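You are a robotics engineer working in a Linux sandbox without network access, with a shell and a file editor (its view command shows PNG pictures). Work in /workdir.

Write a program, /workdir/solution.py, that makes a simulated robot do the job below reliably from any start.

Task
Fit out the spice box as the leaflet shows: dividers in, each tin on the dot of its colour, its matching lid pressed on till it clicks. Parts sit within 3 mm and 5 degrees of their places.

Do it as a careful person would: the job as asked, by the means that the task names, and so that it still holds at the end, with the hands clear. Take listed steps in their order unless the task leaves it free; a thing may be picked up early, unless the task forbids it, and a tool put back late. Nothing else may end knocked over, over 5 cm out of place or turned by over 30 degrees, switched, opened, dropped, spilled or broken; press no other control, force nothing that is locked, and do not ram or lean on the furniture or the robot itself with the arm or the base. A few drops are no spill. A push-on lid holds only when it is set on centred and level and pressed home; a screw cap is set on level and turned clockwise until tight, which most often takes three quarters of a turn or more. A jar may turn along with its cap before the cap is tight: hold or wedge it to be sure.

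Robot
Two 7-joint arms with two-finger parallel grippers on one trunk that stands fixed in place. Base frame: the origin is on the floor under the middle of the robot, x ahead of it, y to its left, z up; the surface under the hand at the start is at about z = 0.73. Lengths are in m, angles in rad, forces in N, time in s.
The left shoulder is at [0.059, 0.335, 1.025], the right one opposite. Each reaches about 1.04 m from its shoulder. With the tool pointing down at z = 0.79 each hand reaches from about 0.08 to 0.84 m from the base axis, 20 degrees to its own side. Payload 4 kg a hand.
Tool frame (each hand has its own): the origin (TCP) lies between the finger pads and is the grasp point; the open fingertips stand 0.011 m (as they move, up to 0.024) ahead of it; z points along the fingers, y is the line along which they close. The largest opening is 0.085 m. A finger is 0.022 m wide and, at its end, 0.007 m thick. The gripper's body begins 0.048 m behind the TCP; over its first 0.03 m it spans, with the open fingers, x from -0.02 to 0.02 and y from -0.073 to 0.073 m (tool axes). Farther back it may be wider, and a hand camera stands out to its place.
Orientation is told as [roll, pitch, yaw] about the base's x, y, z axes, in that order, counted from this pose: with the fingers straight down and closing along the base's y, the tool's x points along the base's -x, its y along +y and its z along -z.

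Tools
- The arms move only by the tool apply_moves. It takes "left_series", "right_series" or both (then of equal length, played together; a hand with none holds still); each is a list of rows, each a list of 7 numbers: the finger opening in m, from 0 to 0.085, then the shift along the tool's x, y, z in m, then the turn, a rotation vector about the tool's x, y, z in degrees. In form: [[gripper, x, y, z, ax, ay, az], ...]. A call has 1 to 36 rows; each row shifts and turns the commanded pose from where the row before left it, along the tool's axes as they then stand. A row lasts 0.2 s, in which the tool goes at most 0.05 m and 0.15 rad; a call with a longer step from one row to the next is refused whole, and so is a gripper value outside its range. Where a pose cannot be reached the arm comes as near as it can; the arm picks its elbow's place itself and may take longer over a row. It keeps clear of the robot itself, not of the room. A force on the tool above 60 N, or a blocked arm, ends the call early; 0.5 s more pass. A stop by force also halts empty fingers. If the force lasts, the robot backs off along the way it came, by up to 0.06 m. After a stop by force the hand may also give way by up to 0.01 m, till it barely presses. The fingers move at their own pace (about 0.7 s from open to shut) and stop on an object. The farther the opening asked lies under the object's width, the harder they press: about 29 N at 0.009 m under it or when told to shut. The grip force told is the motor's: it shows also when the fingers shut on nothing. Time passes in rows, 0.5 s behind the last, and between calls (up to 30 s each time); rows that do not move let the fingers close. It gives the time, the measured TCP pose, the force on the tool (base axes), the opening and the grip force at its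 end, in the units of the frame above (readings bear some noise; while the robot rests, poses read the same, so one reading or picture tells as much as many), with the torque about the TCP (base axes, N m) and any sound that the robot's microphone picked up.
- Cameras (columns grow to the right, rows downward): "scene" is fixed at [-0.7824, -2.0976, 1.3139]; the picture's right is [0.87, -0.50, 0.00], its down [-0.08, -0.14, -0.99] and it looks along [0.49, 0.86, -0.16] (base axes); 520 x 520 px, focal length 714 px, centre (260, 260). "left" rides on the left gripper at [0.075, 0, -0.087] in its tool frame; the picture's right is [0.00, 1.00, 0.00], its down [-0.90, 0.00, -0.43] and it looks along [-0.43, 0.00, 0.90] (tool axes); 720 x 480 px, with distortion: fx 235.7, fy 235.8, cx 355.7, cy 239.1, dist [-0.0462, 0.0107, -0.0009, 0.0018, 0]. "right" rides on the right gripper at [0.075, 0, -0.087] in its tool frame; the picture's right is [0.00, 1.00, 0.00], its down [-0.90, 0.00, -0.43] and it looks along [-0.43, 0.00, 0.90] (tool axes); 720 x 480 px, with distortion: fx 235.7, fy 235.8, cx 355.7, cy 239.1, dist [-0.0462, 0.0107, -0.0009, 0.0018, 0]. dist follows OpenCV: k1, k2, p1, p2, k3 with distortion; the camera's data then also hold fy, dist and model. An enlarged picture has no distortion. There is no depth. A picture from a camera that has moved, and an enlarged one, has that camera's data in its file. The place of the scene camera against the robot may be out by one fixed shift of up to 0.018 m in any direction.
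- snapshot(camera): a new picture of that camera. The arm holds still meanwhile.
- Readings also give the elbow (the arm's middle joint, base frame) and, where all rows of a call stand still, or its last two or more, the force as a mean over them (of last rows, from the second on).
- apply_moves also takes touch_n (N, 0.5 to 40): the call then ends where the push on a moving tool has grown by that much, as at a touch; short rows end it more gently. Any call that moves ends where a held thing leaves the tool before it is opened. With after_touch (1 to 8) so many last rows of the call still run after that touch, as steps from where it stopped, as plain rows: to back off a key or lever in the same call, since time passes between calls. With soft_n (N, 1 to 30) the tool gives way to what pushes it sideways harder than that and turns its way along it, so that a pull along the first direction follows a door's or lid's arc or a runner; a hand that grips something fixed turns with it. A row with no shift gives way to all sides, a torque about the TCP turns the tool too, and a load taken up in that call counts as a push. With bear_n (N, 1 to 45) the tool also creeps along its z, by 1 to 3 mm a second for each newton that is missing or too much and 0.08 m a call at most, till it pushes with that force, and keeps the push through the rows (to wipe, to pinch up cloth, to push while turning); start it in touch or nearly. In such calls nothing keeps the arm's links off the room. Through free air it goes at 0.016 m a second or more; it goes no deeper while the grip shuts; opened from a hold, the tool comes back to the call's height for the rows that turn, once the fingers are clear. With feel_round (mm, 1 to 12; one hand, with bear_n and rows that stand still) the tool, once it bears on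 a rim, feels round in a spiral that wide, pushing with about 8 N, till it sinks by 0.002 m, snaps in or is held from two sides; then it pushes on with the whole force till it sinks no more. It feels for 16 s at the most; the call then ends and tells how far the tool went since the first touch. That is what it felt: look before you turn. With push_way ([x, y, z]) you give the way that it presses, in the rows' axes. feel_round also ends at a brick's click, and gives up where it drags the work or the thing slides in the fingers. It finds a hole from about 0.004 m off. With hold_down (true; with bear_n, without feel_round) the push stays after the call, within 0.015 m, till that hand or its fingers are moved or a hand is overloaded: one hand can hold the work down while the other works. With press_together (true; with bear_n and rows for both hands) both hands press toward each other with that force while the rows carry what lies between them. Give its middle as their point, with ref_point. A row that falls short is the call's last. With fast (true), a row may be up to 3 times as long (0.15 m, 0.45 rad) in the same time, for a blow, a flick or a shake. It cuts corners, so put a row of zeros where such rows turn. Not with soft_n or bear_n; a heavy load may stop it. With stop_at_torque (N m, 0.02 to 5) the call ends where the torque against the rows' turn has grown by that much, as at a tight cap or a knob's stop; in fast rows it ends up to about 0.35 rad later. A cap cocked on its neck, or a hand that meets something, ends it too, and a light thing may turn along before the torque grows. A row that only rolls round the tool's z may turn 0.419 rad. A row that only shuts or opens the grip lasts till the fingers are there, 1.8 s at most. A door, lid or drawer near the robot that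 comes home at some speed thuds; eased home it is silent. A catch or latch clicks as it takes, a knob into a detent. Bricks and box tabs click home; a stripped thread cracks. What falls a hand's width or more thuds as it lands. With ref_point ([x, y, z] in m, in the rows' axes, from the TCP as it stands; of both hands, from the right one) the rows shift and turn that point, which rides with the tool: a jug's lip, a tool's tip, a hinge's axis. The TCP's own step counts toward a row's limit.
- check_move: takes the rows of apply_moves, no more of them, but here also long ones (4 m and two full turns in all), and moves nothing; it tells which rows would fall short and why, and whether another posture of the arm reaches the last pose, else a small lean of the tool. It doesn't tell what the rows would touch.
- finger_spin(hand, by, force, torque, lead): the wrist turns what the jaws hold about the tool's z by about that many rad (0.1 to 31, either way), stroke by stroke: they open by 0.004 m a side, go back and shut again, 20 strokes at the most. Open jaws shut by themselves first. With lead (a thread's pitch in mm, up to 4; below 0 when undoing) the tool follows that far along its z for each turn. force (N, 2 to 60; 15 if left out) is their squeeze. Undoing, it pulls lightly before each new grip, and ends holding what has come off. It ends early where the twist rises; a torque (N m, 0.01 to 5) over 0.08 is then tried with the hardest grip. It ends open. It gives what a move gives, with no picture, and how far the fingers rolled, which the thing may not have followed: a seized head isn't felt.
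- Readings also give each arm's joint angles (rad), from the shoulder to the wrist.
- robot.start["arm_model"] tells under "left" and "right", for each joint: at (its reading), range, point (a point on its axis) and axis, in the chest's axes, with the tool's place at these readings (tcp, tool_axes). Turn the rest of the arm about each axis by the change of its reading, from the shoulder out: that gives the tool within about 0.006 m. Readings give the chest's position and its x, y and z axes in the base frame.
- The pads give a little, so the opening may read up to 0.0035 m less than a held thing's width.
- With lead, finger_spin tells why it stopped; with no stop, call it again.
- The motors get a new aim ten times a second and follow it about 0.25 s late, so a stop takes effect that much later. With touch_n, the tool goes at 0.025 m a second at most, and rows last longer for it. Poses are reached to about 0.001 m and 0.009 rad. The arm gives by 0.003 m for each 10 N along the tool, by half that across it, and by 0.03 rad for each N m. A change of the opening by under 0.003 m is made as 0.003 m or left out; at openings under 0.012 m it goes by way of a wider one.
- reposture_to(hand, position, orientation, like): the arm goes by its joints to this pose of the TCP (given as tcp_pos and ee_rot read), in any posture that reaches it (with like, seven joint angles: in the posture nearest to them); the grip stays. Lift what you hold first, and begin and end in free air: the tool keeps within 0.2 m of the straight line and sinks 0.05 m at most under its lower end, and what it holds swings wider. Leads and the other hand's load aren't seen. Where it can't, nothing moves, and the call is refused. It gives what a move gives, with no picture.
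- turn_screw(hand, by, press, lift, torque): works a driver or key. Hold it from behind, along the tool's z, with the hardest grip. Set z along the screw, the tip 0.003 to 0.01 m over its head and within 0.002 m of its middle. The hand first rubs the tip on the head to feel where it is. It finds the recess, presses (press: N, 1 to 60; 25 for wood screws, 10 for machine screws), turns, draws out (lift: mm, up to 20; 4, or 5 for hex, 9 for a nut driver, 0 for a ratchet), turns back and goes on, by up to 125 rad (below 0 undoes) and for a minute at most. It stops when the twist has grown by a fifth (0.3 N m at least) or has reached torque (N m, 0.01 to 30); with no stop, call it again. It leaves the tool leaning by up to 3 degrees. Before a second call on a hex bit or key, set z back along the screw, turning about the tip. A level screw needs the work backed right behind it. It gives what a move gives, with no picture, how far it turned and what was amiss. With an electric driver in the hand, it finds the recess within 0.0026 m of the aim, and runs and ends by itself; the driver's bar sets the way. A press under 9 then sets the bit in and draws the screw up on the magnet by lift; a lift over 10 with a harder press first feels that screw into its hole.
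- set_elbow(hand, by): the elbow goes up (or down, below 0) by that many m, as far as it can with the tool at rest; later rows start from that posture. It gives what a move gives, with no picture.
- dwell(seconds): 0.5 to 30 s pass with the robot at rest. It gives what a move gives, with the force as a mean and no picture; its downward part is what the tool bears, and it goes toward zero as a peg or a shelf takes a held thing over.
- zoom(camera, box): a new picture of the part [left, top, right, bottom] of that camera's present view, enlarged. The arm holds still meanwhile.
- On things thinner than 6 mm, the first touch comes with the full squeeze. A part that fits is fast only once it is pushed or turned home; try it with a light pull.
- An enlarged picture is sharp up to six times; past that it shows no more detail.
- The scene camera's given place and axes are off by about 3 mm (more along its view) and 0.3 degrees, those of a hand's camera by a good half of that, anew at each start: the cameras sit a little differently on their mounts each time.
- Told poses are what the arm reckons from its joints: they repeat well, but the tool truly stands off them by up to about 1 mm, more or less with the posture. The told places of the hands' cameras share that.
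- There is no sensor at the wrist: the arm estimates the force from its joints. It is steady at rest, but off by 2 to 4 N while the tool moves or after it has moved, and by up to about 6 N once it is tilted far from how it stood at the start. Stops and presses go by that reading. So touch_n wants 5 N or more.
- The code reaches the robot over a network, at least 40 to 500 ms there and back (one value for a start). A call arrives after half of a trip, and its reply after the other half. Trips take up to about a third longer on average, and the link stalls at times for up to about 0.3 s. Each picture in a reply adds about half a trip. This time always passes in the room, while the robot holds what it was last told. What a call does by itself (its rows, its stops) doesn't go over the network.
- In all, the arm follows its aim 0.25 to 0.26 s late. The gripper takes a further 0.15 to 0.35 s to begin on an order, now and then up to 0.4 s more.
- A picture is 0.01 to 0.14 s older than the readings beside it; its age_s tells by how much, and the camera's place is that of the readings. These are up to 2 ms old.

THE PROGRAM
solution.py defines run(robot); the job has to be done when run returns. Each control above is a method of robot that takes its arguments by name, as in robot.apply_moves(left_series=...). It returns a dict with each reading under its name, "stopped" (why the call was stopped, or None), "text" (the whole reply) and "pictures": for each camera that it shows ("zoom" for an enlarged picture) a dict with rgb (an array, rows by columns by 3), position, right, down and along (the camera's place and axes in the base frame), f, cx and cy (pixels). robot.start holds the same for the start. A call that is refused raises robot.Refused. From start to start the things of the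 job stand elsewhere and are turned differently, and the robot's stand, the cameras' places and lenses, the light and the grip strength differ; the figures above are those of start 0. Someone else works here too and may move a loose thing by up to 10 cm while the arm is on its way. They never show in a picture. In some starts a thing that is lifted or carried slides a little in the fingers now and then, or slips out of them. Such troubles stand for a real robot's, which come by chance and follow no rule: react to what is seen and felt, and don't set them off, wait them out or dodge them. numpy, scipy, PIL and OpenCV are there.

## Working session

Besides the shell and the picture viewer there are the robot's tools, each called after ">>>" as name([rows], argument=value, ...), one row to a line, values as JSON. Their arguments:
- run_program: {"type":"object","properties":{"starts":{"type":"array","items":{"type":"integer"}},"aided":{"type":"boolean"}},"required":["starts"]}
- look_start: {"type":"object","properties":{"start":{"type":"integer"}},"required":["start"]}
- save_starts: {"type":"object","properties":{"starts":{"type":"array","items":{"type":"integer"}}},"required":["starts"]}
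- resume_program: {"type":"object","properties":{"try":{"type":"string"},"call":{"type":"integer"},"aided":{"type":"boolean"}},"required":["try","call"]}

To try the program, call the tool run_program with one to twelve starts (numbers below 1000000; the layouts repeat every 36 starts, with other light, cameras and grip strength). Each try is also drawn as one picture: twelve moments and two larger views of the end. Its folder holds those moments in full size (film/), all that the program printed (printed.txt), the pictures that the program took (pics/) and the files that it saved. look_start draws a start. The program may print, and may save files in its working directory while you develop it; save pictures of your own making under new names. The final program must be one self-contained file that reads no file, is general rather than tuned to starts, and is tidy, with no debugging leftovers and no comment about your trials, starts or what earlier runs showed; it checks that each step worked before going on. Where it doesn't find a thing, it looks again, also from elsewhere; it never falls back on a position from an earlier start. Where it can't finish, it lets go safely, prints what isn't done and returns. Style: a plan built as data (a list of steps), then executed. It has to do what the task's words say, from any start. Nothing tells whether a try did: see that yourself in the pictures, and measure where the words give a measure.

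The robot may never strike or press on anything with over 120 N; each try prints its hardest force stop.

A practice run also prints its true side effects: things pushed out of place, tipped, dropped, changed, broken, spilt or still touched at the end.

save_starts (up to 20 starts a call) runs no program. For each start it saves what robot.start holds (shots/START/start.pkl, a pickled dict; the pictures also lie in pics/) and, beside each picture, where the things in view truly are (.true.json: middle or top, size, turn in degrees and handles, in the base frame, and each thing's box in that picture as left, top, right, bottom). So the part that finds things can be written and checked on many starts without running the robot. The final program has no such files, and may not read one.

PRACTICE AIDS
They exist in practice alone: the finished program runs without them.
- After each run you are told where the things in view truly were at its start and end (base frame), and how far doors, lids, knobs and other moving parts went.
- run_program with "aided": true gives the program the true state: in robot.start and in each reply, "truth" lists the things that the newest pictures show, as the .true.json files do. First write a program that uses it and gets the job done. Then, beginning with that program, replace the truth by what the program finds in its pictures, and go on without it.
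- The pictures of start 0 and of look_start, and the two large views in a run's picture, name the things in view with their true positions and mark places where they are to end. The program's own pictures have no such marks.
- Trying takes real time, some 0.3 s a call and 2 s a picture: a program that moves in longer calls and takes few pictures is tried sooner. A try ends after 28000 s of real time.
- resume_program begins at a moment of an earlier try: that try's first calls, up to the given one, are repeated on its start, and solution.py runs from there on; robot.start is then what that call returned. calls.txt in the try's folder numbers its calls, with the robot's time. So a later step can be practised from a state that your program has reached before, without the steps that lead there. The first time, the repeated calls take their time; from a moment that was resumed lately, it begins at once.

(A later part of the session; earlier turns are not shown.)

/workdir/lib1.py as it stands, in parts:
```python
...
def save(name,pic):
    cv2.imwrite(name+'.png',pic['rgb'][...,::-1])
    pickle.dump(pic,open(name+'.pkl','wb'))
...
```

>>> run_program(starts=[79,83,89,95,93,96], aided=false)

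```text
start 79: the program ran to its end; ended at 1026 s after 726 calls; force stops 0; side effects: none; picture: runs/047_start79/film.png
truly, at the start (base frame, m): spice box middle [0.485, 0.278, 0.754], turned -15.0 degrees; long divider middle [0.781, 0.3, 0.754], turned -90.0 degrees; short divider middle [0.884, 0.627, 0.746], turned 9.0 degrees; short divider middle [0.68, 0.114, 0.746], turned -93.0 degrees; short divider middle [0.706, 0.254, 0.746], turned 109.0 degrees; red tin middle [0.488, 0.431, 0.759], turned 54.0 degrees; yellow tin middle [0.668, 0.411, 0.759], turned 28.0 degrees; green tin middle [0.608, 0.485, 0.759], turned -30.0 degrees; blue tin middle [0.652, 0.559, 0.759], turned 145.0 degrees; orange tin middle [0.752, 0.618, 0.759], turned 49.0 degrees; black tin middle [0.791, 0.699, 0.759], turned 35.0 degrees; white tin middle [0.739, 0.498, 0.759], turned -129.0 degrees; purple tin middle [0.43, 0.588, 0.759], turned -96.0 degrees; red lid middle [0.418, 0.053, 0.737], turned 160.0 degrees; yellow lid middle [0.761, 0.113, 0.737], turned 46.0 degrees; green lid middle [0.749, -0.085, 0.737], turned 84.0 degrees
truly, at the end (base frame, m): spice box middle [0.485, 0.278, 0.754], turned -15.0 degrees; long divider middle [0.485, 0.278, 0.762], turned -15.0 degrees; short divider middle [0.541, 0.263, 0.762], turned 75.0 degrees; short divider middle [0.485, 0.278, 0.762], turned -105.0 degrees; short divider middle [0.429, 0.293, 0.762], turned -105.0 degrees; red tin middle [0.409, 0.329, 0.775], turned 53.0 degrees; yellow tin middle [0.466, 0.313, 0.775], turned 28.0 degrees; orange tin middle [0.394, 0.273, 0.775], turned 48.0 degrees; black tin middle [0.45, 0.257, 0.775], turned 34.0 degrees; white tin middle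 [0.506, 0.242, 0.775], turned -115.0 degrees; purple tin middle [0.562, 0.227, 0.775], turned -96.0 degrees; red lid middle [0.409, 0.329, 0.801], turned -125.0 degrees; yellow lid middle [0.466, 0.313, 0.801], turned 17.0 degrees; green lid middle [0.52, 0.298, 0.801], turned 68.0 degrees; blue lid middle [0.576, 0.283, 0.801], turned 136.0 degrees; orange lid middle [0.394, 0.273, 0.801], turned -131.0 degrees

start 83: the program ran to its end; ended at 1147 s after 901 calls; force stops 0; side effects: none; picture: runs/047_start83/film.png
truly, at the start (base frame, m): spice box middle [0.561, 0.3, 0.754], turned -90.0 degrees; long divider middle [0.681, 0.3, 0.754], turned -90.0 degrees; short divider middle [0.721, 0.374, 0.754], turned -90.0 degrees; short divider middle [0.704, 0.136, 0.734], turned 179.0 degrees; short divider middle [0.761, 0.3, 0.754], turned -90.0 degrees; red tin middle [0.581, 0.57, 0.759], turned 61.0 degrees; yellow tin middle [0.306, 0.592, 0.759], turned -73.0 degrees; green tin middle [0.744, 0.575, 0.759], turned 155.0 degrees; blue tin middle [0.46, 0.521, 0.759], turned 88.0 degrees; orange tin middle [0.594, 0.486, 0.759], turned 145.0 degrees; black tin middle [0.405, 0.657, 0.759], turned 127.0 degrees; white tin middle [0.698, 0.506, 0.759], turned -172.0 degrees; purple tin middle [0.659, 0.668, 0.759], turned -167.0 degrees; red lid middle [0.434, -0.119, 0.737], turned 100.0 degrees; yellow lid middle [0.714, 0.094, 0.737], turned -163.0 degrees; green lid middle [0.494, 0.028, 0.737], turned 116.0 degrees
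truly, at the end (base frame, m): spice box middle [0.561, 0.3, 0.754], turned -90.0 degrees; long divider middle [0.561, 0.3, 0.762], turned -90.0 degrees; short divider middle [0.561, 0.358, 0.762], turned -180.0 degrees; short divider middle [0.561, 0.242, 0.762], turned 0.0 degrees; short divider middle [0.561, 0.3, 0.762], turned 0.0 degrees; red tin middle [0.59, 0.388, 0.775], turned 77.0 degrees; yellow tin middle [0.591, 0.329, 0.775], turned -73.0 degrees; green tin middle [0.591, 0.271, 0.775], turned 95.0 degrees; blue tin middle [0.59, 0.213, 0.775], turned 58.0 degrees; orange tin middle [0.533, 0.387, 0.775], turned 175.0 degrees; black tin middle [0.533, 0.329, 0.775], turned 126.0 degrees; white tin middle [0.532, 0.271, 0.775], turned -158.0 degrees; purple tin middle [0.533, 0.213, 0.775], turned 163.0 degrees; red lid middle [0.59, 0.388, 0.801], turned 100.0 degrees; yellow lid middle [0.591, 0.329, 0.801], turned -102.0 degrees; green lid middle [0.591, 0.271, 0.801], turned 102.0 degrees
purple tin: the purple tin is not where it was

start 89: the program ran to its end; ended at 1036 s after 815 calls; force stops 0; side effects: none; picture: runs/047_start89/film.png
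truly, at the start (base frame, m): spice box middle [0.459, 0.335, 0.754], turned 106.0 degrees; long divider middle [0.664, 0.289, 0.754], turned -94.0 degrees; short divider middle [0.73, 0.653, 0.746], turned -176.0 degrees; short divider middle [0.698, 0.212, 0.754], turned -94.0 degrees; short divider middle [0.595, 0.328, 0.746], turned 71.0 degrees; red tin middle [0.507, 0.68, 0.759], turned 132.0 degrees; yellow tin middle [0.587, 0.695, 0.759], turned -119.0 degrees; green tin middle [0.336, 0.617, 0.759], turned 84.0 degrees; blue tin middle [0.367, 0.535, 0.759], turned 41.0 degrees; orange tin middle [0.61, 0.465, 0.759], turned 0.0 degrees; black tin middle [0.546, 0.537, 0.759], turned -45.0 degrees; white tin middle [0.613, 0.589, 0.759], turned 0.0 degrees; purple tin middle [0.74, 0.473, 0.759], turned -40.0 degrees; red lid middle [0.478, -0.015, 0.737], turned 65.0 degrees; yellow lid middle [0.723, 0.087, 0.737], turned 177.0 degrees; green lid middle [0.405, 0.1, 0.737], turned -89.0 degrees
truly, at the end (base frame, m): spice box middle [0.459, 0.335, 0.754], turned 106.0 degrees; long divider middle [0.459, 0.335, 0.762], turned 106.0 degrees; short divider middle [0.459, 0.335, 0.762], turned -164.0 degrees; short divider middle [0.442, 0.391, 0.762], turned 16.0 degrees; short divider middle [0.474, 0.28, 0.762], turned 16.0 degrees; red tin middle [0.455, 0.244, 0.775], turned 57.0 degrees; yellow tin middle [0.439, 0.3, 0.775], turned -177.0 degrees; green tin middle [0.423, 0.356, 0.775], turned 11.0 degrees; blue tin middle [0.407, 0.412, 0.775], turned 42.0 degrees; orange tin middle [0.51, 0.26, 0.775], turned -44.0 degrees; black tin middle [0.495, 0.316, 0.775], turned -105.0 degrees; red lid middle [0.455, 0.244, 0.801], turned 81.0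 degrees; yellow lid middle [0.439, 0.3, 0.801], turned -176.0 degrees; green lid middle [0.423, 0.356, 0.801], turned -87.0 degrees; blue lid middle [0.407, 0.412, 0.801], turned 28.0 degrees; orange lid middle [0.51, 0.26, 0.801], turned -85.0 degrees
yellow lid: the yellow lid is not where it was

start 95: the program ran to its end; ended at 988 s after 729 calls; force stops 0; side effects: none; picture: runs/047_start95/film.png
truly, at the start (base frame, m): spice box middle [0.565, 0.335, 0.754], turned -92.0 degrees; long divider middle [0.681, 0.35, 0.754], turned -90.0 degrees; short divider middle [0.564, 0.513, 0.746], turned -10.0 degrees; short divider middle [0.716, 0.202, 0.746], turned -173.0 degrees; short divider middle [0.8, 0.05, 0.746], turned -135.0 degrees; red tin middle [0.455, 0.54, 0.759], turned -64.0 degrees; yellow tin middle [0.431, 0.613, 0.759], turned 3.0 degrees; green tin middle [0.558, 0.585, 0.759], turned 66.0 degrees; blue tin middle [0.649, 0.64, 0.759], turned -34.0 degrees; orange tin middle [0.724, 0.536, 0.759], turned 157.0 degrees; black tin middle [0.448, 0.433, 0.759], turned 7.0 degrees; white tin middle [0.625, 0.812, 0.759], turned 142.0 degrees; purple tin middle [0.58, 0.716, 0.759], turned 64.0 degrees; red lid middle [0.414, -0.028, 0.737], turned -7.0 degrees; yellow lid middle [0.737, 0.139, 0.737], turned -91.0 degrees; green lid middle [0.657, 0.085, 0.737], turned 43.0 degrees
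truly, at the end (base frame, m): spice box middle [0.565, 0.335, 0.754], turned -92.0 degrees; long divider middle [0.565, 0.335, 0.762], turned 88.0 degrees; short divider middle [0.567, 0.392, 0.762], turned -2.0 degrees; short divider middle [0.562, 0.277, 0.762], turned 178.0 degrees; short divider middle [0.565, 0.334, 0.762], turned 178.0 degrees; red tin middle [0.597, 0.421, 0.775], turned -51.0 degrees; yellow tin middle [0.596, 0.363, 0.775], turned 15.0 degrees; green tin middle [0.593, 0.304, 0.775], turned 78.0 degrees; blue tin middle [0.591, 0.247, 0.775], turned -51.0 degrees; orange tin middle [0.54, 0.424, 0.775], turned 154.0 degrees; black tin middle [0.538, 0.365, 0.775], turned 34.0 degrees; white tin middle [0.535, 0.307, 0.775], turned 139.0 degrees; purple tin middle [0.533, 0.248, 0.775], turned 32.0 degrees; red lid middle [0.597, 0.421, 0.801], turned -10.0 degrees; yellow lid middle [0.596, 0.363, 0.801], turned -124.0 degrees; green lid middle [0.593, 0.305, 0.801], turned 10.0 degrees
long divider: the long divider has slid in the fingers
short divider: the short divider has slid in the fingers

start 93: the program ran to its end; ended at 1430 s after 942 calls; force stops 0; side effects: none; picture: runs/047_start93/film.png
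truly, at the start (base frame, m): spice box middle [0.569, 0.309, 0.754], turned -96.0 degrees; long divider middle [0.681, 0.3, 0.754], turned -90.0 degrees; short divider middle [0.721, 0.374, 0.754], turned -90.0 degrees; short divider middle [0.721, 0.226, 0.754], turned -90.0 degrees; short divider middle [0.743, 0.505, 0.746], turned 93.0 degrees; red tin middle [0.394, 0.39, 0.759], turned 99.0 degrees; yellow tin middle [0.531, 0.753, 0.759], turned -93.0 degrees; green tin middle [0.37, 0.618, 0.759], turned -13.0 degrees; blue tin middle [0.513, 0.597, 0.759], turned -64.0 degrees; orange tin middle [0.658, 0.517, 0.759], turned 155.0 degrees; black tin middle [0.637, 0.66, 0.759], turned -141.0 degrees; white tin middle [0.425, 0.527, 0.759], turned -146.0 degrees; purple tin middle [0.754, 0.607, 0.759], turned 80.0 degrees; red lid middle [0.4, 0.124, 0.737], turned -170.0 degrees; yellow lid middle [0.711, 0.107, 0.737], turned -79.0 degrees; green lid middle [0.428, 0.31, 0.737], turned -120.0 degrees
truly, at the end (base frame, m): spice box middle [0.569, 0.309, 0.754], turned -96.0 degrees; long divider middle [0.569, 0.308, 0.762], turned -96.0 degrees; short divider middle [0.575, 0.366, 0.762], turned 174.0 degrees; short divider middle [0.569, 0.308, 0.762], turned 174.0 degrees; short divider middle [0.563, 0.251, 0.762], turned 174.0 degrees; red tin middle [0.607, 0.392, 0.775], turned 121.0 degrees; yellow tin middle [0.601, 0.334, 0.775], turned -98.0 degrees; green tin middle [0.596, 0.276, 0.775], turned -19.0 degrees; blue tin middle [0.59, 0.219, 0.775], turned -85.0 degrees; black tin middle [0.543, 0.34, 0.775], turned -132.0 degrees; white tin middle [0.538, 0.283, 0.775], turned -136.0 degrees; purple tin middle [0.532, 0.225, 0.775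], turned 57.0 degrees; red lid middle [0.607, 0.392, 0.801], turned -101.0 degrees; yellow lid middle [0.601, 0.334, 0.801], turned -25.0 degrees; green lid middle [0.596, 0.276, 0.801], turned -171.0 degrees; blue lid middle [0.59, 0.219, 0.801], turned 121.0 degrees
purple tin: stopped in row 1 (left hand): the held thing left the tool; the commanded pose is now the measured one
purple lid: the purple lid has slid in the fingers

start 96: the program ran to its end; ended at 982 s after 765 calls; force stops 0; side effects: none; picture: runs/047_start96/film.png
truly, at the start (base frame, m): spice box middle [0.564, 0.297, 0.754], turned -90.0 degrees; long divider middle [0.681, 0.3, 0.754], turned -90.0 degrees; short divider middle [0.656, 0.129, 0.746], turned -176.0 degrees; short divider middle [0.721, 0.226, 0.754], turned -90.0 degrees; short divider middle [0.734, 0.555, 0.746], turned -75.0 degrees; red tin middle [0.359, 0.496, 0.759], turned 114.0 degrees; yellow tin middle [0.564, 0.664, 0.759], turned -147.0 degrees; green tin middle [0.572, 0.756, 0.759], turned -84.0 degrees; blue tin middle [0.658, 0.664, 0.759], turned -148.0 degrees; orange tin middle [0.658, 0.49, 0.759], turned 151.0 degrees; black tin middle [0.485, 0.532, 0.759], turned -32.0 degrees; white tin middle [0.329, 0.366, 0.759], turned -95.0 degrees; purple tin middle [0.559, 0.545, 0.759], turned -23.0 degrees; red lid middle [0.523, -0.017, 0.737], turned 24.0 degrees; yellow lid middle [0.459, 0.128, 0.737], turned 89.0 degrees; green lid middle [0.603, 0.012, 0.737], turned -102.0 degrees
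truly, at the end (base frame, m): spice box middle [0.564, 0.297, 0.754], turned -90.0 degrees; long divider middle [0.564, 0.296, 0.762], turned -90.0 degrees; short divider middle [0.564, 0.354, 0.762], turned 180.0 degrees; short divider middle [0.564, 0.296, 0.762], turned 0.0 degrees; short divider middle [0.563, 0.239, 0.762], turned 180.0 degrees; red tin middle [0.593, 0.384, 0.775], turned 127.0 degrees; yellow tin middle [0.594, 0.326, 0.775], turned -133.0 degrees; blue tin middle [0.593, 0.21, 0.775], turned -179.0 degrees; orange tin middle [0.536, 0.385, 0.775], turned -179.0 degrees; black tin middle [0.536, 0.326, 0.775], turned -14.0 degrees; white tin middle [0.534, 0.267, 0.775], turned -155.0 degrees; purple tin middle [0.535, 0.21, 0.775], turned -54.0 degrees; red lid middle [0.593, 0.384, 0.801], turned 9.0 degrees; yellow lid middle [0.594, 0.326, 0.801], turned 134.0 degrees; green lid middle [0.593, 0.267, 0.801], turned -28.0 degrees; blue lid middle [0.593, 0.21, 0.801], turned -120.0 degrees
```

```bash
cd /workdir && cat endchk.py && cat endpics.py && ls runs | grep '^047' && for d in runs/047*; do echo "== $d"; cat $d/printed.txt; done; head -c 600 e046.txt
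```

```text
import sys,re,numpy as np
DOTS={"blue":(1.5,.5),"green":(.5,.5),"yellow":(-.5,.5),"red":(-1.5,.5),"purple":(1.5,-.5),"white":(.5,-.5),"black":(-.5,-.5),"orange":(-1.5,-.5)}
for line in open(sys.argv[1]):
    if ':' not in line: continue
    tag,rest=line.split(':',1)
    T=[(n.strip(),np.array([float(x),float(y),float(z)]),float(a)) for n,x,y,z,a in re.findall(r'([a-z ]+?) middle \[(\S+), (\S+), (\S+)\], turned (\S+)',rest)]
    _,p,a=T[0]; best=None
    for da in np.linspace(-.5,.5,21):
        c,s=np.cos(np.radians(a+da)),np.sin(np.radians(a+da)); R=np.array([[c,s],[-s,c]]); e=[]
        for n,q,b in T[1:]:
            l=R@(q-p)[:2]*1000
            if 'long' in n: e.append((np.linalg.norm(l),n,abs((b-a+90)%180-90),q[2]))
            elif 'short' in n: e.append((min(np.linalg.norm(l-[k*58,0]) for k in(-1,0,1)),n,abs((b-a)%180-90),q[2]))
            else: e.append((np.linalg.norm(l-np.array(DOTS[n.split()[0]])*58),n,0,q[2]))
        if abs(da)<1e-6: plain=e
        sc=sum(x[0]**2 for x in e)
        if best is None or sc<best[0]: best=(sc,e)
    w=max(plain); w2=max(best[1])
    print(tag,len(T)-1,'parts; worst %.1f mm (%s); with box yaw unrounded %.1f; worst turn %.0f deg; heights'%(w[0],w[1],w2[0],max(x[2] for x in plain)),sorted({x[3] for x in plain}))
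import sys,glob
from PIL import Image,ImageDraw
ds=sys.argv[1:]; W,H=600,400
M=Image.new('RGB',(W*3,H*((len(ds)+2)//3)))
for i,d in enumerate(ds):
    z=sorted(glob.glob(d+'/pics/*_zoom.png'),key=lambda f:int(f.split('/')[-1].split('_')[0]))[-2]
    im=Image.open(z).convert('RGB').resize((W,H)); ImageDraw.Draw(im).text((5,5),d,fill='yellow'); M.paste(im,(W*(i%3),H*(i//3)))
M.save('ends.png')
047_start79
047_start83
047_start89
047_start93
047_start95
047_start96
== runs/047_start79
== runs/047_start83
purple tin: the purple tin is not where it was
== runs/047_start89
yellow lid: the yellow lid is not where it was
== runs/047_start93
purple tin: stopped in row 1 (left hand): the held thing left the tool; the commanded pose is now the measured one
purple lid: the purple lid has slid in the fingers
== runs/047_start95
long divider: the long divider has slid in the fingers
short divider: the short divider has slid in the fingers
== runs/047_start96
107: spice box middle [0.4, 0.202, 0.754], turned 3.0 degrees; long divider middle [0.4, 0.202, 0.762], turned 3.0 degrees; short divider middle [0.343, 0.199, 0.762], turned -87.0 degrees; short divider middle [0.4, 0.202, 0.762], turned -87.0 degrees; short divider middle [0.458, 0.204, 0.762], turned -87.0 degrees; red tin middle [0.312, 0.227, 0.775], turned 85.0 degrees; yellow tin middle [0.37, 0.23, 0.775], turned -1.0 degrees; green tin middle [0.428, 0.232, 0.775], turned 154.0 degrees; blue tin middle [0.486, 0.235, 0.775], turned -8.0 degrees; orange tin middle [0.315, 0.169, 0.775]
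```

```bash
cd /workdir && cat > e047.txt <<'EOF'
79: spice box middle [0.485, 0.278, 0.754], turned -15.0 degrees; long divider middle [0.485, 0.278, 0.762], turned -15.0 degrees; short divider middle [0.541, 0.263, 0.762], turned 75.0 degrees; short divider middle [0.485, 0.278, 0.762], turned -105.0 degrees; short divider middle [0.429, 0.293, 0.762], turned -105.0 degrees; red tin middle [0.409, 0.329, 0.775], turned 53.0 degrees; yellow tin middle [0.466, 0.313, 0.775], turned 28.0 degrees; orange tin middle [0.394, 0.273, 0.775], turned 48.0 degrees; black tin middle [0.45, 0.257, 0.775], turned 34.0 degrees; white tin middle [0.506, 0.242, 0.775], turned -115.0 degrees; purple tin middle [0.562, 0.227, 0.775], turned -96.0 degrees; red lid middle [0.409, 0.329, 0.801], turned -125.0 degrees; yellow lid middle [0.466, 0.313, 0.801], turned 17.0 degrees; green lid middle [0.52, 0.298, 0.801], turned 68.0 degrees; blue lid middle [0.576, 0.283, 0.801], turned 136.0 degrees; orange lid middle [0.394, 0.273, 0.801], turned -131.0 degrees
83: spice box middle [0.561, 0.3, 0.754], turned -90.0 degrees; long divider middle [0.561, 0.3, 0.762], turned -90.0 degrees; short divider middle [0.561, 0.358, 0.762], turned -180.0 degrees; short divider middle [0.561, 0.242, 0.762], turned 0.0 degrees; short divider middle [0.561, 0.3, 0.762], turned 0.0 degrees; red tin middle [0.59, 0.388, 0.775], turned 77.0 degrees; yellow tin middle [0.591, 0.329, 0.775], turned -73.0 degrees; green tin middle [0.591, 0.271, 0.775], turned 95.0 degrees; blue tin middle [0.59, 0.213, 0.775], turned 58.0 degrees; orange tin middle [0.533, 0.387, 0.775], turned 175.0 degrees; black tin middle [0.533, 0.329, 0.775], turned 126.0 degrees; white tin middle [0.532, 0.271, 0.775], turned -158.0 degrees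; purple tin middle [0.533, 0.213, 0.775], turned 163.0 degrees; red lid middle [0.59, 0.388, 0.801], turned 100.0 degrees; yellow lid middle [0.591, 0.329, 0.801], turned -102.0 degrees; green lid middle [0.591, 0.271, 0.801], turned 102.0 degrees
89: spice box middle [0.459, 0.335, 0.754], turned 106.0 degrees; long divider middle [0.459, 0.335, 0.762], turned 106.0 degrees; short divider middle [0.459, 0.335, 0.762], turned -164.0 degrees; short divider middle [0.442, 0.391, 0.762], turned 16.0 degrees; short divider middle [0.474, 0.28, 0.762], turned 16.0 degrees; red tin middle [0.455, 0.244, 0.775], turned 57.0 degrees; yellow tin middle [0.439, 0.3, 0.775], turned -177.0 degrees; green tin middle [0.423, 0.356, 0.775], turned 11.0 degrees; blue tin middle [0.407, 0.412, 0.775], turned 42.0 degrees; orange tin middle [0.51, 0.26, 0.775], turned -44.0 degrees; black tin middle [0.495, 0.316, 0.775], turned -105.0 degrees; red lid middle [0.455, 0.244, 0.801], turned 81.0 degrees; yellow lid middle [0.439, 0.3, 0.801], turned -176.0 degrees; green lid middle [0.423, 0.356, 0.801], turned -87.0 degrees; blue lid middle [0.407, 0.412, 0.801], turned 28.0 degrees; orange lid middle [0.51, 0.26, 0.801], turned -85.0 degrees
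95: spice box middle [0.565, 0.335, 0.754], turned -92.0 degrees; long divider middle [0.565, 0.335, 0.762], turned 88.0 degrees; short divider middle [0.567, 0.392, 0.762], turned -2.0 degrees; short divider middle [0.562, 0.277, 0.762], turned 178.0 degrees; short divider middle [0.565, 0.334, 0.762], turned 178.0 degrees; red tin middle [0.597, 0.421, 0.775], turned -51.0 degrees; yellow tin middle [0.596, 0.363, 0.775], turned 15.0 degrees; green tin middle [0.593, 0.304, 0.775], turned 78.0 degrees; blue tin middle [0.591, 0.247, 0.775], turned -51.0 degrees; orange tin middle [0.54, 0.424, 0.775], turned 154.0 degrees; black tin middle [0.538, 0.365, 0.775], turned 34.0 degrees; white tin middle [0.535, 0.307, 0.775], turned 139.0 degrees; purple tin middle [0.533, 0.248, 0.775], turned 32.0 degrees; red lid middle [0.597, 0.421, 0.801], turned -10.0 degrees; yellow lid middle [0.596, 0.363, 0.801], turned -124.0 degrees; green lid middle [0.593, 0.305, 0.801], turned 10.0 degrees
93: spice box middle [0.569, 0.309, 0.754], turned -96.0 degrees; long divider middle [0.569, 0.308, 0.762], turned -96.0 degrees; short divider middle [0.575, 0.366, 0.762], turned 174.0 degrees; short divider middle [0.569, 0.308, 0.762], turned 174.0 degrees; short divider middle [0.563, 0.251, 0.762], turned 174.0 degrees; red tin middle [0.607, 0.392, 0.775], turned 121.0 degrees; yellow tin middle [0.601, 0.334, 0.775], turned -98.0 degrees; green tin middle [0.596, 0.276, 0.775], turned -19.0 degrees; blue tin middle [0.59, 0.219, 0.775], turned -85.0 degrees; black tin middle [0.543, 0.34, 0.775], turned -132.0 degrees; white tin middle [0.538, 0.283, 0.775], turned -136.0 degrees; purple tin middle [0.532, 0.225, 0.775], turned 57.0 degrees; red lid middle [0.607, 0.392, 0.801],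 turned -101.0 degrees; yellow lid middle [0.601, 0.334, 0.801], turned -25.0 degrees; green lid middle [0.596, 0.276, 0.801], turned -171.0 degrees; blue lid middle [0.59, 0.219, 0.801], turned 121.0 degrees
96: spice box middle [0.564, 0.297, 0.754], turned -90.0 degrees; long divider middle [0.564, 0.296, 0.762], turned -90.0 degrees; short divider middle [0.564, 0.354, 0.762], turned 180.0 degrees; short divider middle [0.564, 0.296, 0.762], turned 0.0 degrees; short divider middle [0.563, 0.239, 0.762], turned 180.0 degrees; red tin middle [0.593, 0.384, 0.775], turned 127.0 degrees; yellow tin middle [0.594, 0.326, 0.775], turned -133.0 degrees; blue tin middle [0.593, 0.21, 0.775], turned -179.0 degrees; orange tin middle [0.536, 0.385, 0.775], turned -179.0 degrees; black tin middle [0.536, 0.326, 0.775], turned -14.0 degrees; white tin middle [0.534, 0.267, 0.775], turned -155.0 degrees; purple tin middle [0.535, 0.21, 0.775], turned -54.0 degrees; red lid middle [0.593, 0.384, 0.801], turned 9.0 degrees; yellow lid middle [0.594, 0.326, 0.801], turned 134.0 degrees; green lid middle [0.593, 0.267, 0.801], turned -28.0 degrees; blue lid middle [0.593, 0.21, 0.801], turned -120.0 degrees
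EOF
python3 endchk.py e047.txt; python3 endchk.py e046.txt; python3 endpics.py runs/047*; ls runs/047_start93; tail -5 runs/047_start93/calls.txt; for d in runs/046* runs/047*; do echo "$d clicks: $(grep -ci click $d/calls.txt)"; done
```

```text
79 15 parts; worst 1.6 mm (yellow tin); with box yaw unrounded 1.5; worst turn 0 deg; heights [np.float64(0.762), np.float64(0.775), np.float64(0.801)]
83 15 parts; worst 1.0 mm (red tin); with box yaw unrounded 1.1; worst turn 0 deg; heights [np.float64(0.762), np.float64(0.775), np.float64(0.801)]
89 15 parts; worst 1.4 mm (blue tin); with box yaw unrounded 1.3; worst turn 0 deg; heights [np.float64(0.762), np.float64(0.775), np.float64(0.801)]
95 15 parts; worst 1.4 mm (orange tin); with box yaw unrounded 1.2; worst turn 0 deg; heights [np.float64(0.762), np.float64(0.775), np.float64(0.801)]
93 15 parts; worst 1.6 mm (green tin); with box yaw unrounded 1.6; worst turn 0 deg; heights [np.float64(0.762), np.float64(0.775), np.float64(0.801)]
96 15 parts; worst 1.4 mm (orange tin); with box yaw unrounded 1.4; worst turn 0 deg; heights [np.float64(0.762), np.float64(0.775), np.float64(0.801)]
107 15 parts; worst 1.5 mm (black tin); with box yaw unrounded 1.8; worst turn 0 deg; heights [np.float64(0.762), np.float64(0.775), np.float64(0.801)]
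86 15 parts; worst 2.1 mm (red tin); with box yaw unrounded 1.6; worst turn 0 deg; heights [np.float64(0.762), np.float64(0.775), np.float64(0.801)]
82 15 parts; worst 1.8 mm (blue lid); with box yaw unrounded 1.6; worst turn 0 deg; heights [np.float64(0.762), np.float64(0.775), np.float64(0.801)]
88 15 parts; worst 1.5 mm (black tin); with box yaw unrounded 1.3; worst turn 0 deg; heights [np.float64(0.762), np.float64(0.775), np.float64(0.801)]
90 15 parts; worst 1.4 mm (yellow tin); with box yaw unrounded 1.1; worst turn 1 deg; heights [np.float64(0.762), np.float64(0.775), np.float64(0.801), np.float64(0.802)]
104 15 parts; worst 2.0 mm (white tin); with box yaw unrounded 1.9; worst turn 0 deg; heights [np.float64(0.762), np.float64(0.775), np.float64(0.801)]
calls.txt
film
film.png
pics
printed.txt
solution.py
938 1425.2 s apply_moves
939 1425.4 s zoom
940 1425.8 s zoom
941 1427.0 s apply_moves
942 1429.8 s reposture_to
runs/046_start104 clicks: 0
runs/046_start107 clicks: 0
runs/046_start82 clicks: 0
runs/046_start86 clicks: 0
runs/046_start88 clicks: 0
runs/046_start90 clicks: 0
runs/047_start79 clicks: 0
runs/047_start83 clicks: 0
runs/047_start89 clicks: 0
runs/047_start93 clicks: 0
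runs/047_start95 clicks: 0
runs/047_start96 clicks: 0
```

View /workdir/ends.png

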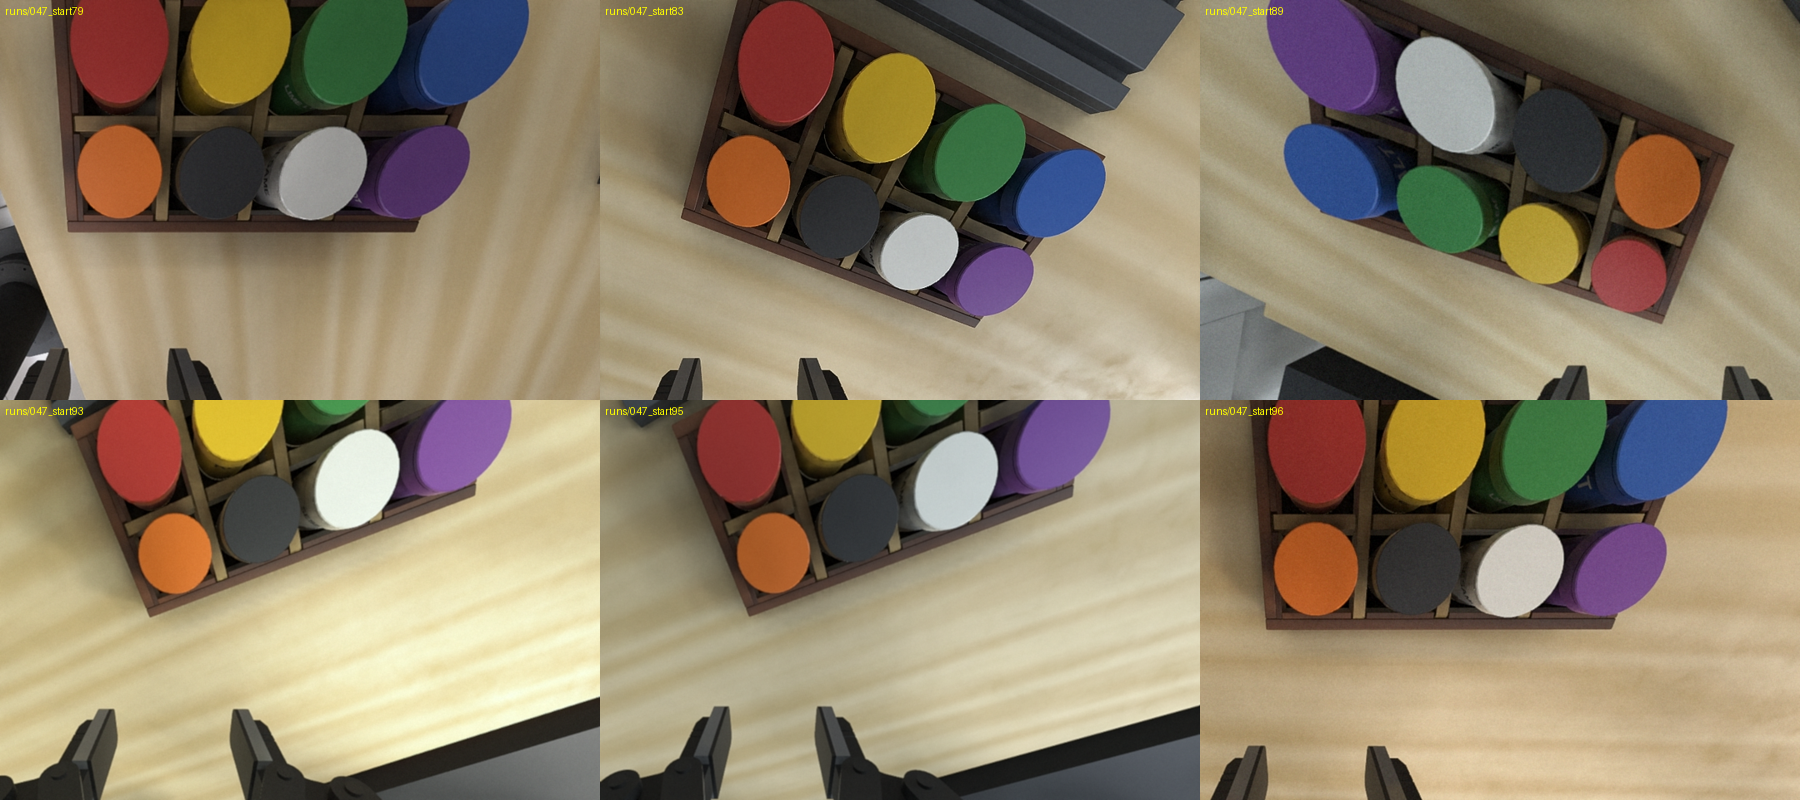

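```bash
cd /workdir && grep -n -i "click" solution.py; echo; sed -n '/^def run/,$p' solution.py; python3 - <<'EOF'
import glob
from PIL import Image, ImageDraw
ds=['runs/047_start95','runs/047_start93','runs/046_start104']
W,H=450,300
M=Image.new('RGB',(W*4,H*len(ds)))
for r,d in enumerate(ds):
    z=sorted(glob.glob(d+'/pics/*_zoom.png'),key=lambda f:int(f.split('/')[-1].split('_')[0]))
    import numpy as np
    # among the last 30 zooms take those with the most blue
    c=[]
    for f in z[-30:]:
        a=np.asarray(Image.open(f).convert('RGB')).astype(int)
        c.append((((a[...,2]>a[...,0]+50)&(a[...,2]>a[...,1]+25)&(a[...,1]>a[...,0])).mean(),f))
    fs=sorted([f for _,f in sorted(c)[-4:]],key=lambda f:int(f.split('/')[-1].split('_')[0]))
    for i,f in enumerate(fs):
        im=Image.open(f).convert('RGB').resize((W,H)); ImageDraw.Draw(im).text((5,5),f,fill='yellow'); M.paste(im,(W*i,H*r))
M.save('blue_check.png')
EOF
```

```text
39:LID_ABOVE_TIN = 3.7 * MM                            # once it has clicked
40:LID_SNAP = 1.2 * MM                                 # how far it sinks as it clicks
1912:        """Presses on the middle of a part with the shut fingertips until a lid clicks, or a divider is down."""

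def run(robot):
    job = Job(robot)
    try:
        job.run()
    finally:
        job.withdraw()
```

View /workdir/blue_check.png

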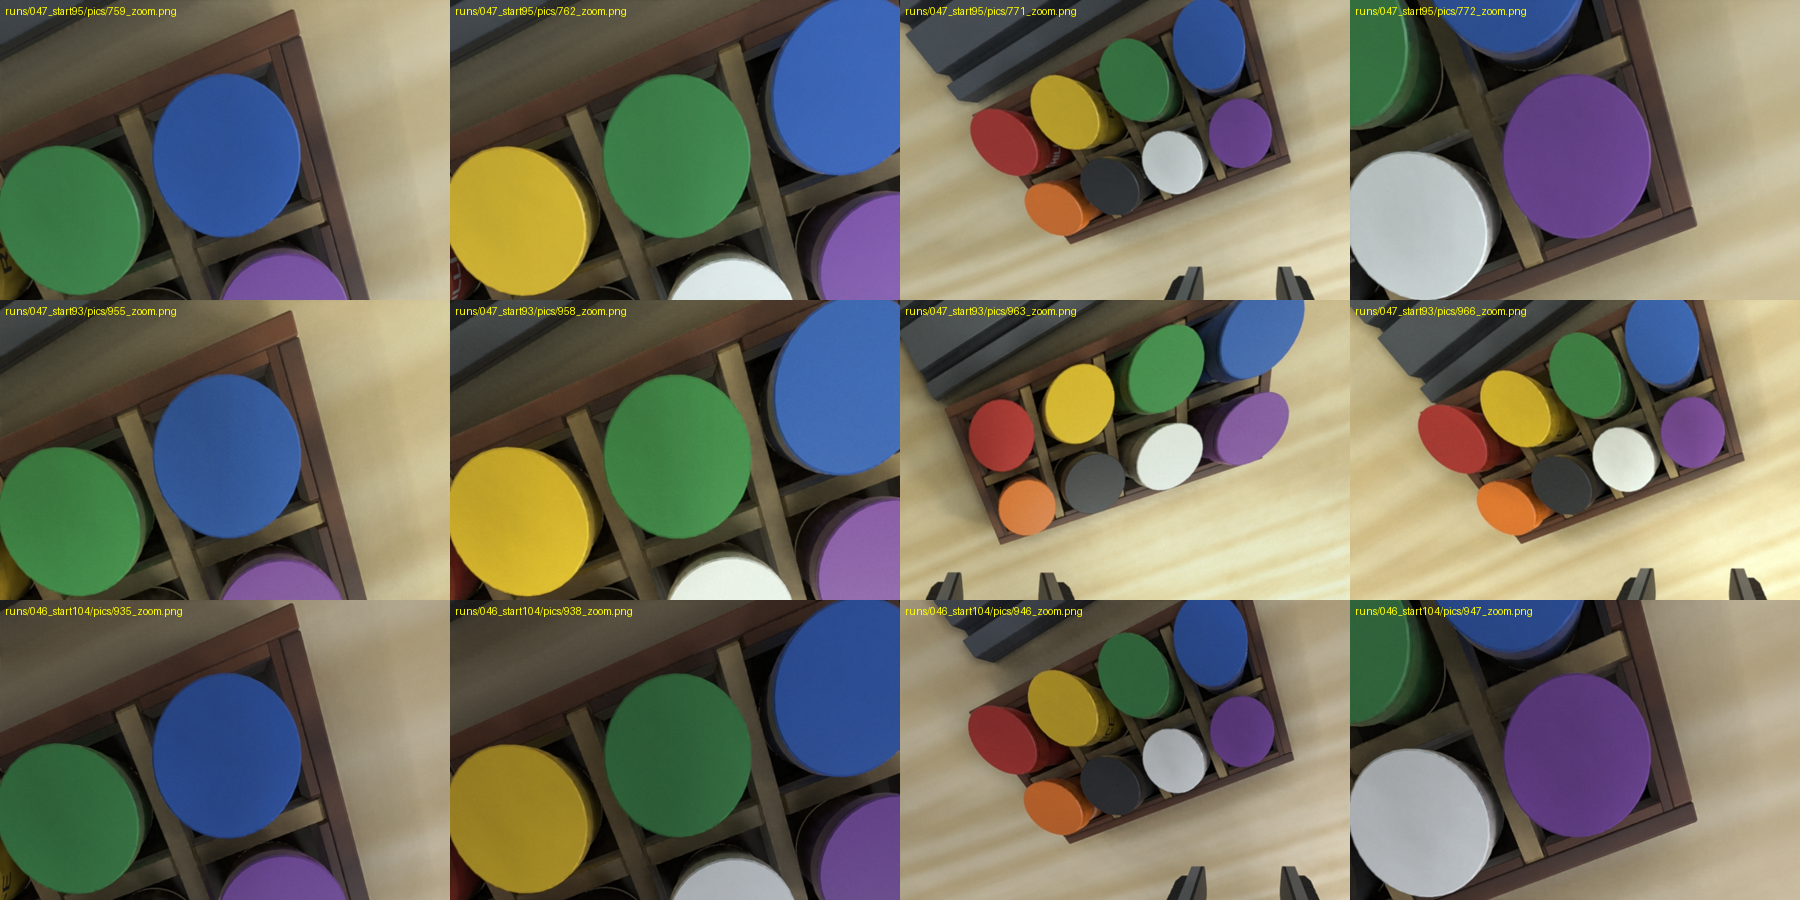

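View /workdir/runs/047_start93/film.png

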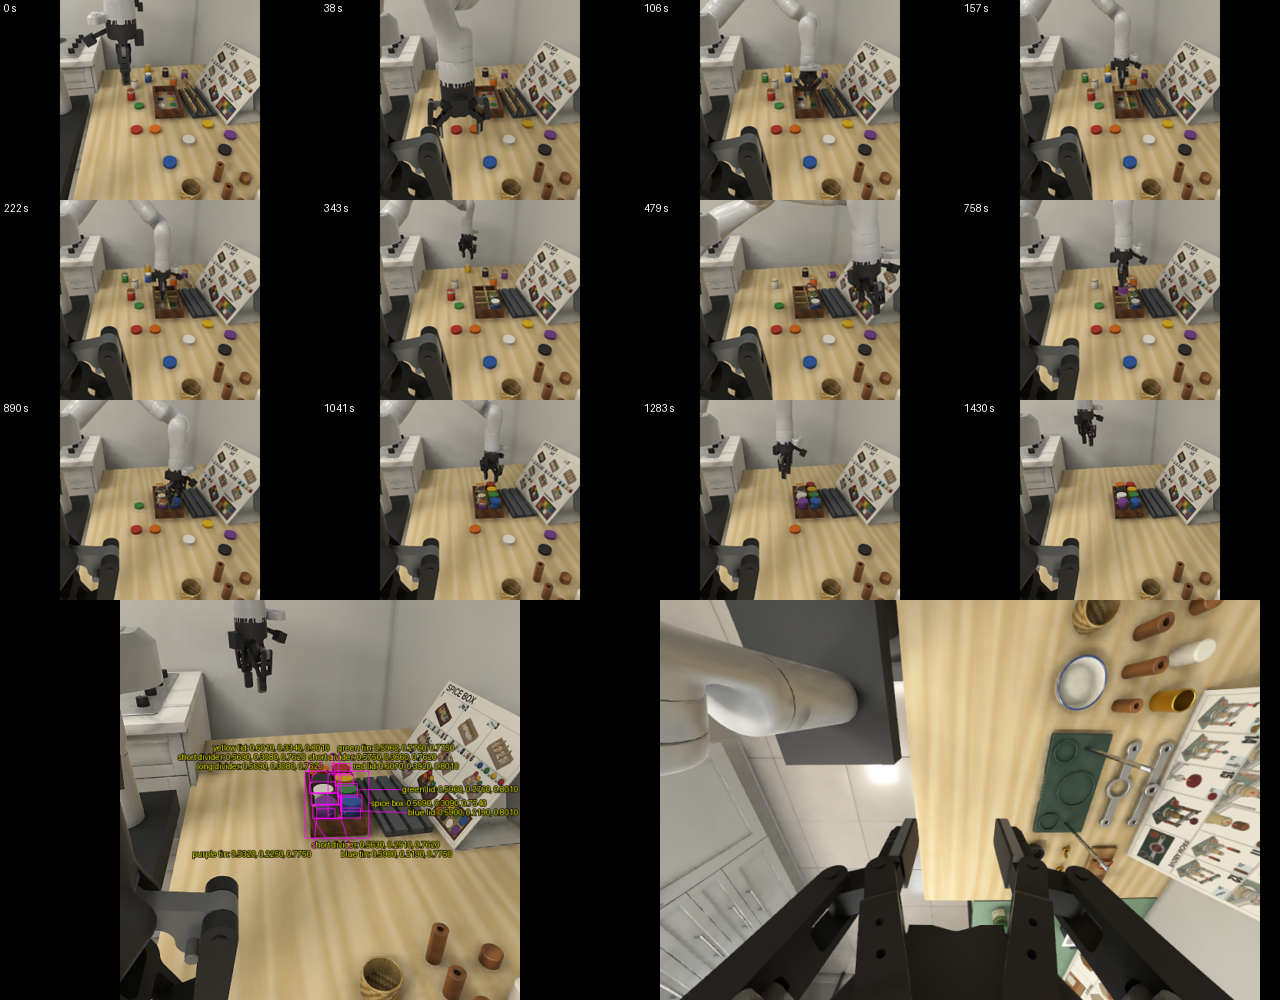

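```bash
cd /workdir && grep -n -i "sound\|heard\|microphone\|LID_SNAP\|pressed\b" solution.py; echo ----; sed -n 1900,2061p solution.py; cmp solution.py final_v2.py && cmp solution.py runs/047_start93/solution.py && cmp solution.py runs/046_start104/solution.py && echo "same file in both batches"
```

```text
1:"""Fits out the spice box: dividers in, each tin on its dot, each lid pressed on.
40:LID_SNAP = 1.2 * MM                                 # how far it sinks as it clicks
1040:        self.optics, self.offset, self.sounds = Optics(), np.zeros(3), ""
1050:        self.sounds += " ".join(line for line in reply["text"].splitlines() if line.startswith("heard"))
1866:            home.p = np.r_[table.fitted[step.tin].p[:2], home.p[2] + LID_SNAP]
1925:            return "snap" in hand.sounds if step.kind == "lid" else hand.pose(tip)[2] < top[2] + 2 * MM
1933:        pressed = home()
1934:        if pressed:
1941:        if not pressed:
1942:            raise Lost(f"the {step} cannot be pressed home")
1994:            self.hand.sounds = ""
----
            short_by = hand.lower(tool.p[2] - 4 * MM, step=2.5 * MM) - 4 * MM
            if short_by < ENTERED[step.kind] and load.gripped():
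                table.fitted[step] = table.box.pose.inverse() @ target
                if step.kind == "lid" or step.kind in DIVIDERS and short_by > SEATED:
                    self.to_press.add(step)
                return self.let_go(load)
            if radius and hand.pose.p[2] > entry.p[2] - 6 * MM:
                hand.wiggle(radius)
        load.ready = False
        raise Setback(f"the {step} does not go into its place")

    def press(self, step):
        """Presses on the middle of a part with the shut fingertips until a lid clicks, or a divider is down."""
        hand, table = self.hand, self.table
        tip, top = np.array([0, 0, fingertip(0)]), table.part(step).pose(SIZES[step.kind][2] / 2 * UP)
        touching = Pose(top + tip, tool_axes(tool_spin(hand.goal)))
        hand.grip = 0.0
        hand.move(touching.shifted(0.05 * UP), rest=3)
        hand.settle(touching.shifted(0.032 * UP), tip[None], 1.2 * MM)
        free_force = hand.force[2]
        hand.lower(touching.p[2] - 4 * MM, step=2 * MM, touches=(5, 5))
        start, spot = hand.goal, hand.pose(tip)
        inward = -turn(yaw=hand.bearing(top))[:, 0]

        def home():
            return "snap" in hand.sounds if step.kind == "lid" else hand.pose(tip)[2] < top[2] + 2 * MM

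        for _ in range(14):
            if hand.force[2] - free_force > PRESS_FORCES[step.kind][not home()]:
                break
            drift = (hand.pose(tip) - spot) * [1, 1, 0]
            hand.move(hand.goal.shifted(3.5 * MM * (0.14 * inward - UP) - drift), rest=2)
        self.to_press.remove(step)
        pressed = home()
        if pressed:
            table.fitted[step].p[2] = step.home.p[2]
        else:
            table.count_as_loose(step)
        hand.move(start, start.shifted(3 * MM * UP), step=4 * MM)
        hand.grip = FULL_OPENING / 2
        hand.move(start.shifted(0.085 * UP), rest=1)
        if not pressed:
            raise Lost(f"the {step} cannot be pressed home")

    def shift(self, step):
        """Moves a tin, or a tin by its lid, onto the middle of its dot."""
        hand, table = self.hand, self.table
        load = self.grip(table.part(step), [step, step.tin])
        load.held = squared(hand.pose.inverse() @ table.part(step).pose, step.kind)
        tool = hand.pose.shifted(((table.box.pose @ step.home).p - load.body().pose.p) * [1, 1, 0])
        try:
            hand.lift(SETTLING + 3 * MM, step=4 * MM)
            hand.settle(tool.shifted(3 * MM * UP), load.foot(), 0.4 * MM)
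            hand.lower(tool.p[2] - 3 * MM, step=2 * MM, touches=(5, 5))
        finally:
            self.let_go(load)
        table.fitted[step].p[:2] = step.spot

    # ------------------------------------------------------------ the steps

    def fetch(self, step):
        """Gets the part for a step into the left hand, upright and held in a known way."""
        for _ in range(5):
            load = self.load
            if load and load.ready and step.takes(load.thing):
                return
            if load:
                self.park()
            if self.hand.twisted:
                self.rest(self.hand)
            thing, trouble = self.table.next_to_take(self.hand, step)
            if trouble > HEMMED_IN:
                self.push_free(thing)
            self.take(thing)
        raise Setback(f"the {step} does not sit well in the fingers")

    def check(self, step):
        """Looks at a fitted part, and sets a tin right that is off its dot."""
        hand, table = self.hand, self.table
        for _ in range(4):
            part = table.part(step)
            if step.kind == "lid" or np.linalg.norm((hand.pose.p - part.pose.p)[:2]) > 0.04:
                self.move_over(part)
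            self.locate_fitted(step)
            if step.kind in DIVIDERS or np.linalg.norm(table.fitted[step].p[:2] - step.spot) < WELL_PLACED:
                return
            self.shift(step)
        raise Setback(f"the {step} does not stay on its dot")

    def fit_part(self, step):
        if step.kind == "lid" and step.tin not in self.table.fitted:
            self.fit_part(step.tin)
        if step not in self.table.fitted:
            self.fetch(step)
            self.hand.sounds = ""
            self.set_in(step)
        if step in self.to_press:
            self.press(step)
        self.check(step)

    def back_off(self):
        """Gets both hands into free air, and forgets a load that is no longer gripped."""
        helper, holder = self.helper, self.load and self.load.hand
        if holder is not helper and np.linalg.norm(helper.pose.p - REST["right"].p) > 0.02:
            helper.set_grip(0.03)
            helper.move(drawn_back(helper.goal), step=0.02)
            self.rest(helper)
        if holder:
            self.load.thing.pose.p = self.load.body().pose.p
        for hand in (helper, self.hand):
            if hand.pose.p[2] < TABLE_Z + 0.18:
                hand.play(hand.goal.shifted(0.03 * UP), step=8 * MM)
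                hand.play(Pose([*hand.goal.p[:2], TABLE_Z + 0.19], hand.goal.R))
        if holder:
            holder.play(rest=3)
            if not self.load.gripped():
                self.table.loose.append(self.load.thing)
                self.load, self.lost = None, True
                self.rest(helper)

    def carry_out(self, step):
        for attempt in range(TRIES):
            try:
                if attempt:
                    self.back_off()
                if self.lost:
                    self.survey()
                self.fit_part(step)
                return True
            except Setback as setback:
                print(f"{step}: {setback}")
                self.table.snags.append(self.hand.goal)
                self.lost |= isinstance(setback, Lost)
        return False

    def withdraw(self):
        """Puts down what is still held, and takes the hands clear."""
        with contextlib.suppress(Setback):
            self.back_off()
            if self.load:
                self.park()
        with contextlib.suppress(Setback):
            if self.load:
                self.load.hand.lower(TABLE_Z, step=5 * MM, touches=(6, 6))
                self.let_go(self.load)
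        for hand in (self.helper, self.hand):
            with contextlib.suppress(Setback):
                self.rest(hand)

    def run(self):
        for number, step in enumerate(PLAN + LAST_LOOKS):
            if not self.carry_out(step):
                print("Not done:", ", ".join(map(str, PLAN[number:] or [step])))
                return


def run(robot):
    job = Job(robot)
    try:
        job.run()
    finally:
        job.withdraw()
same file in both batches
```

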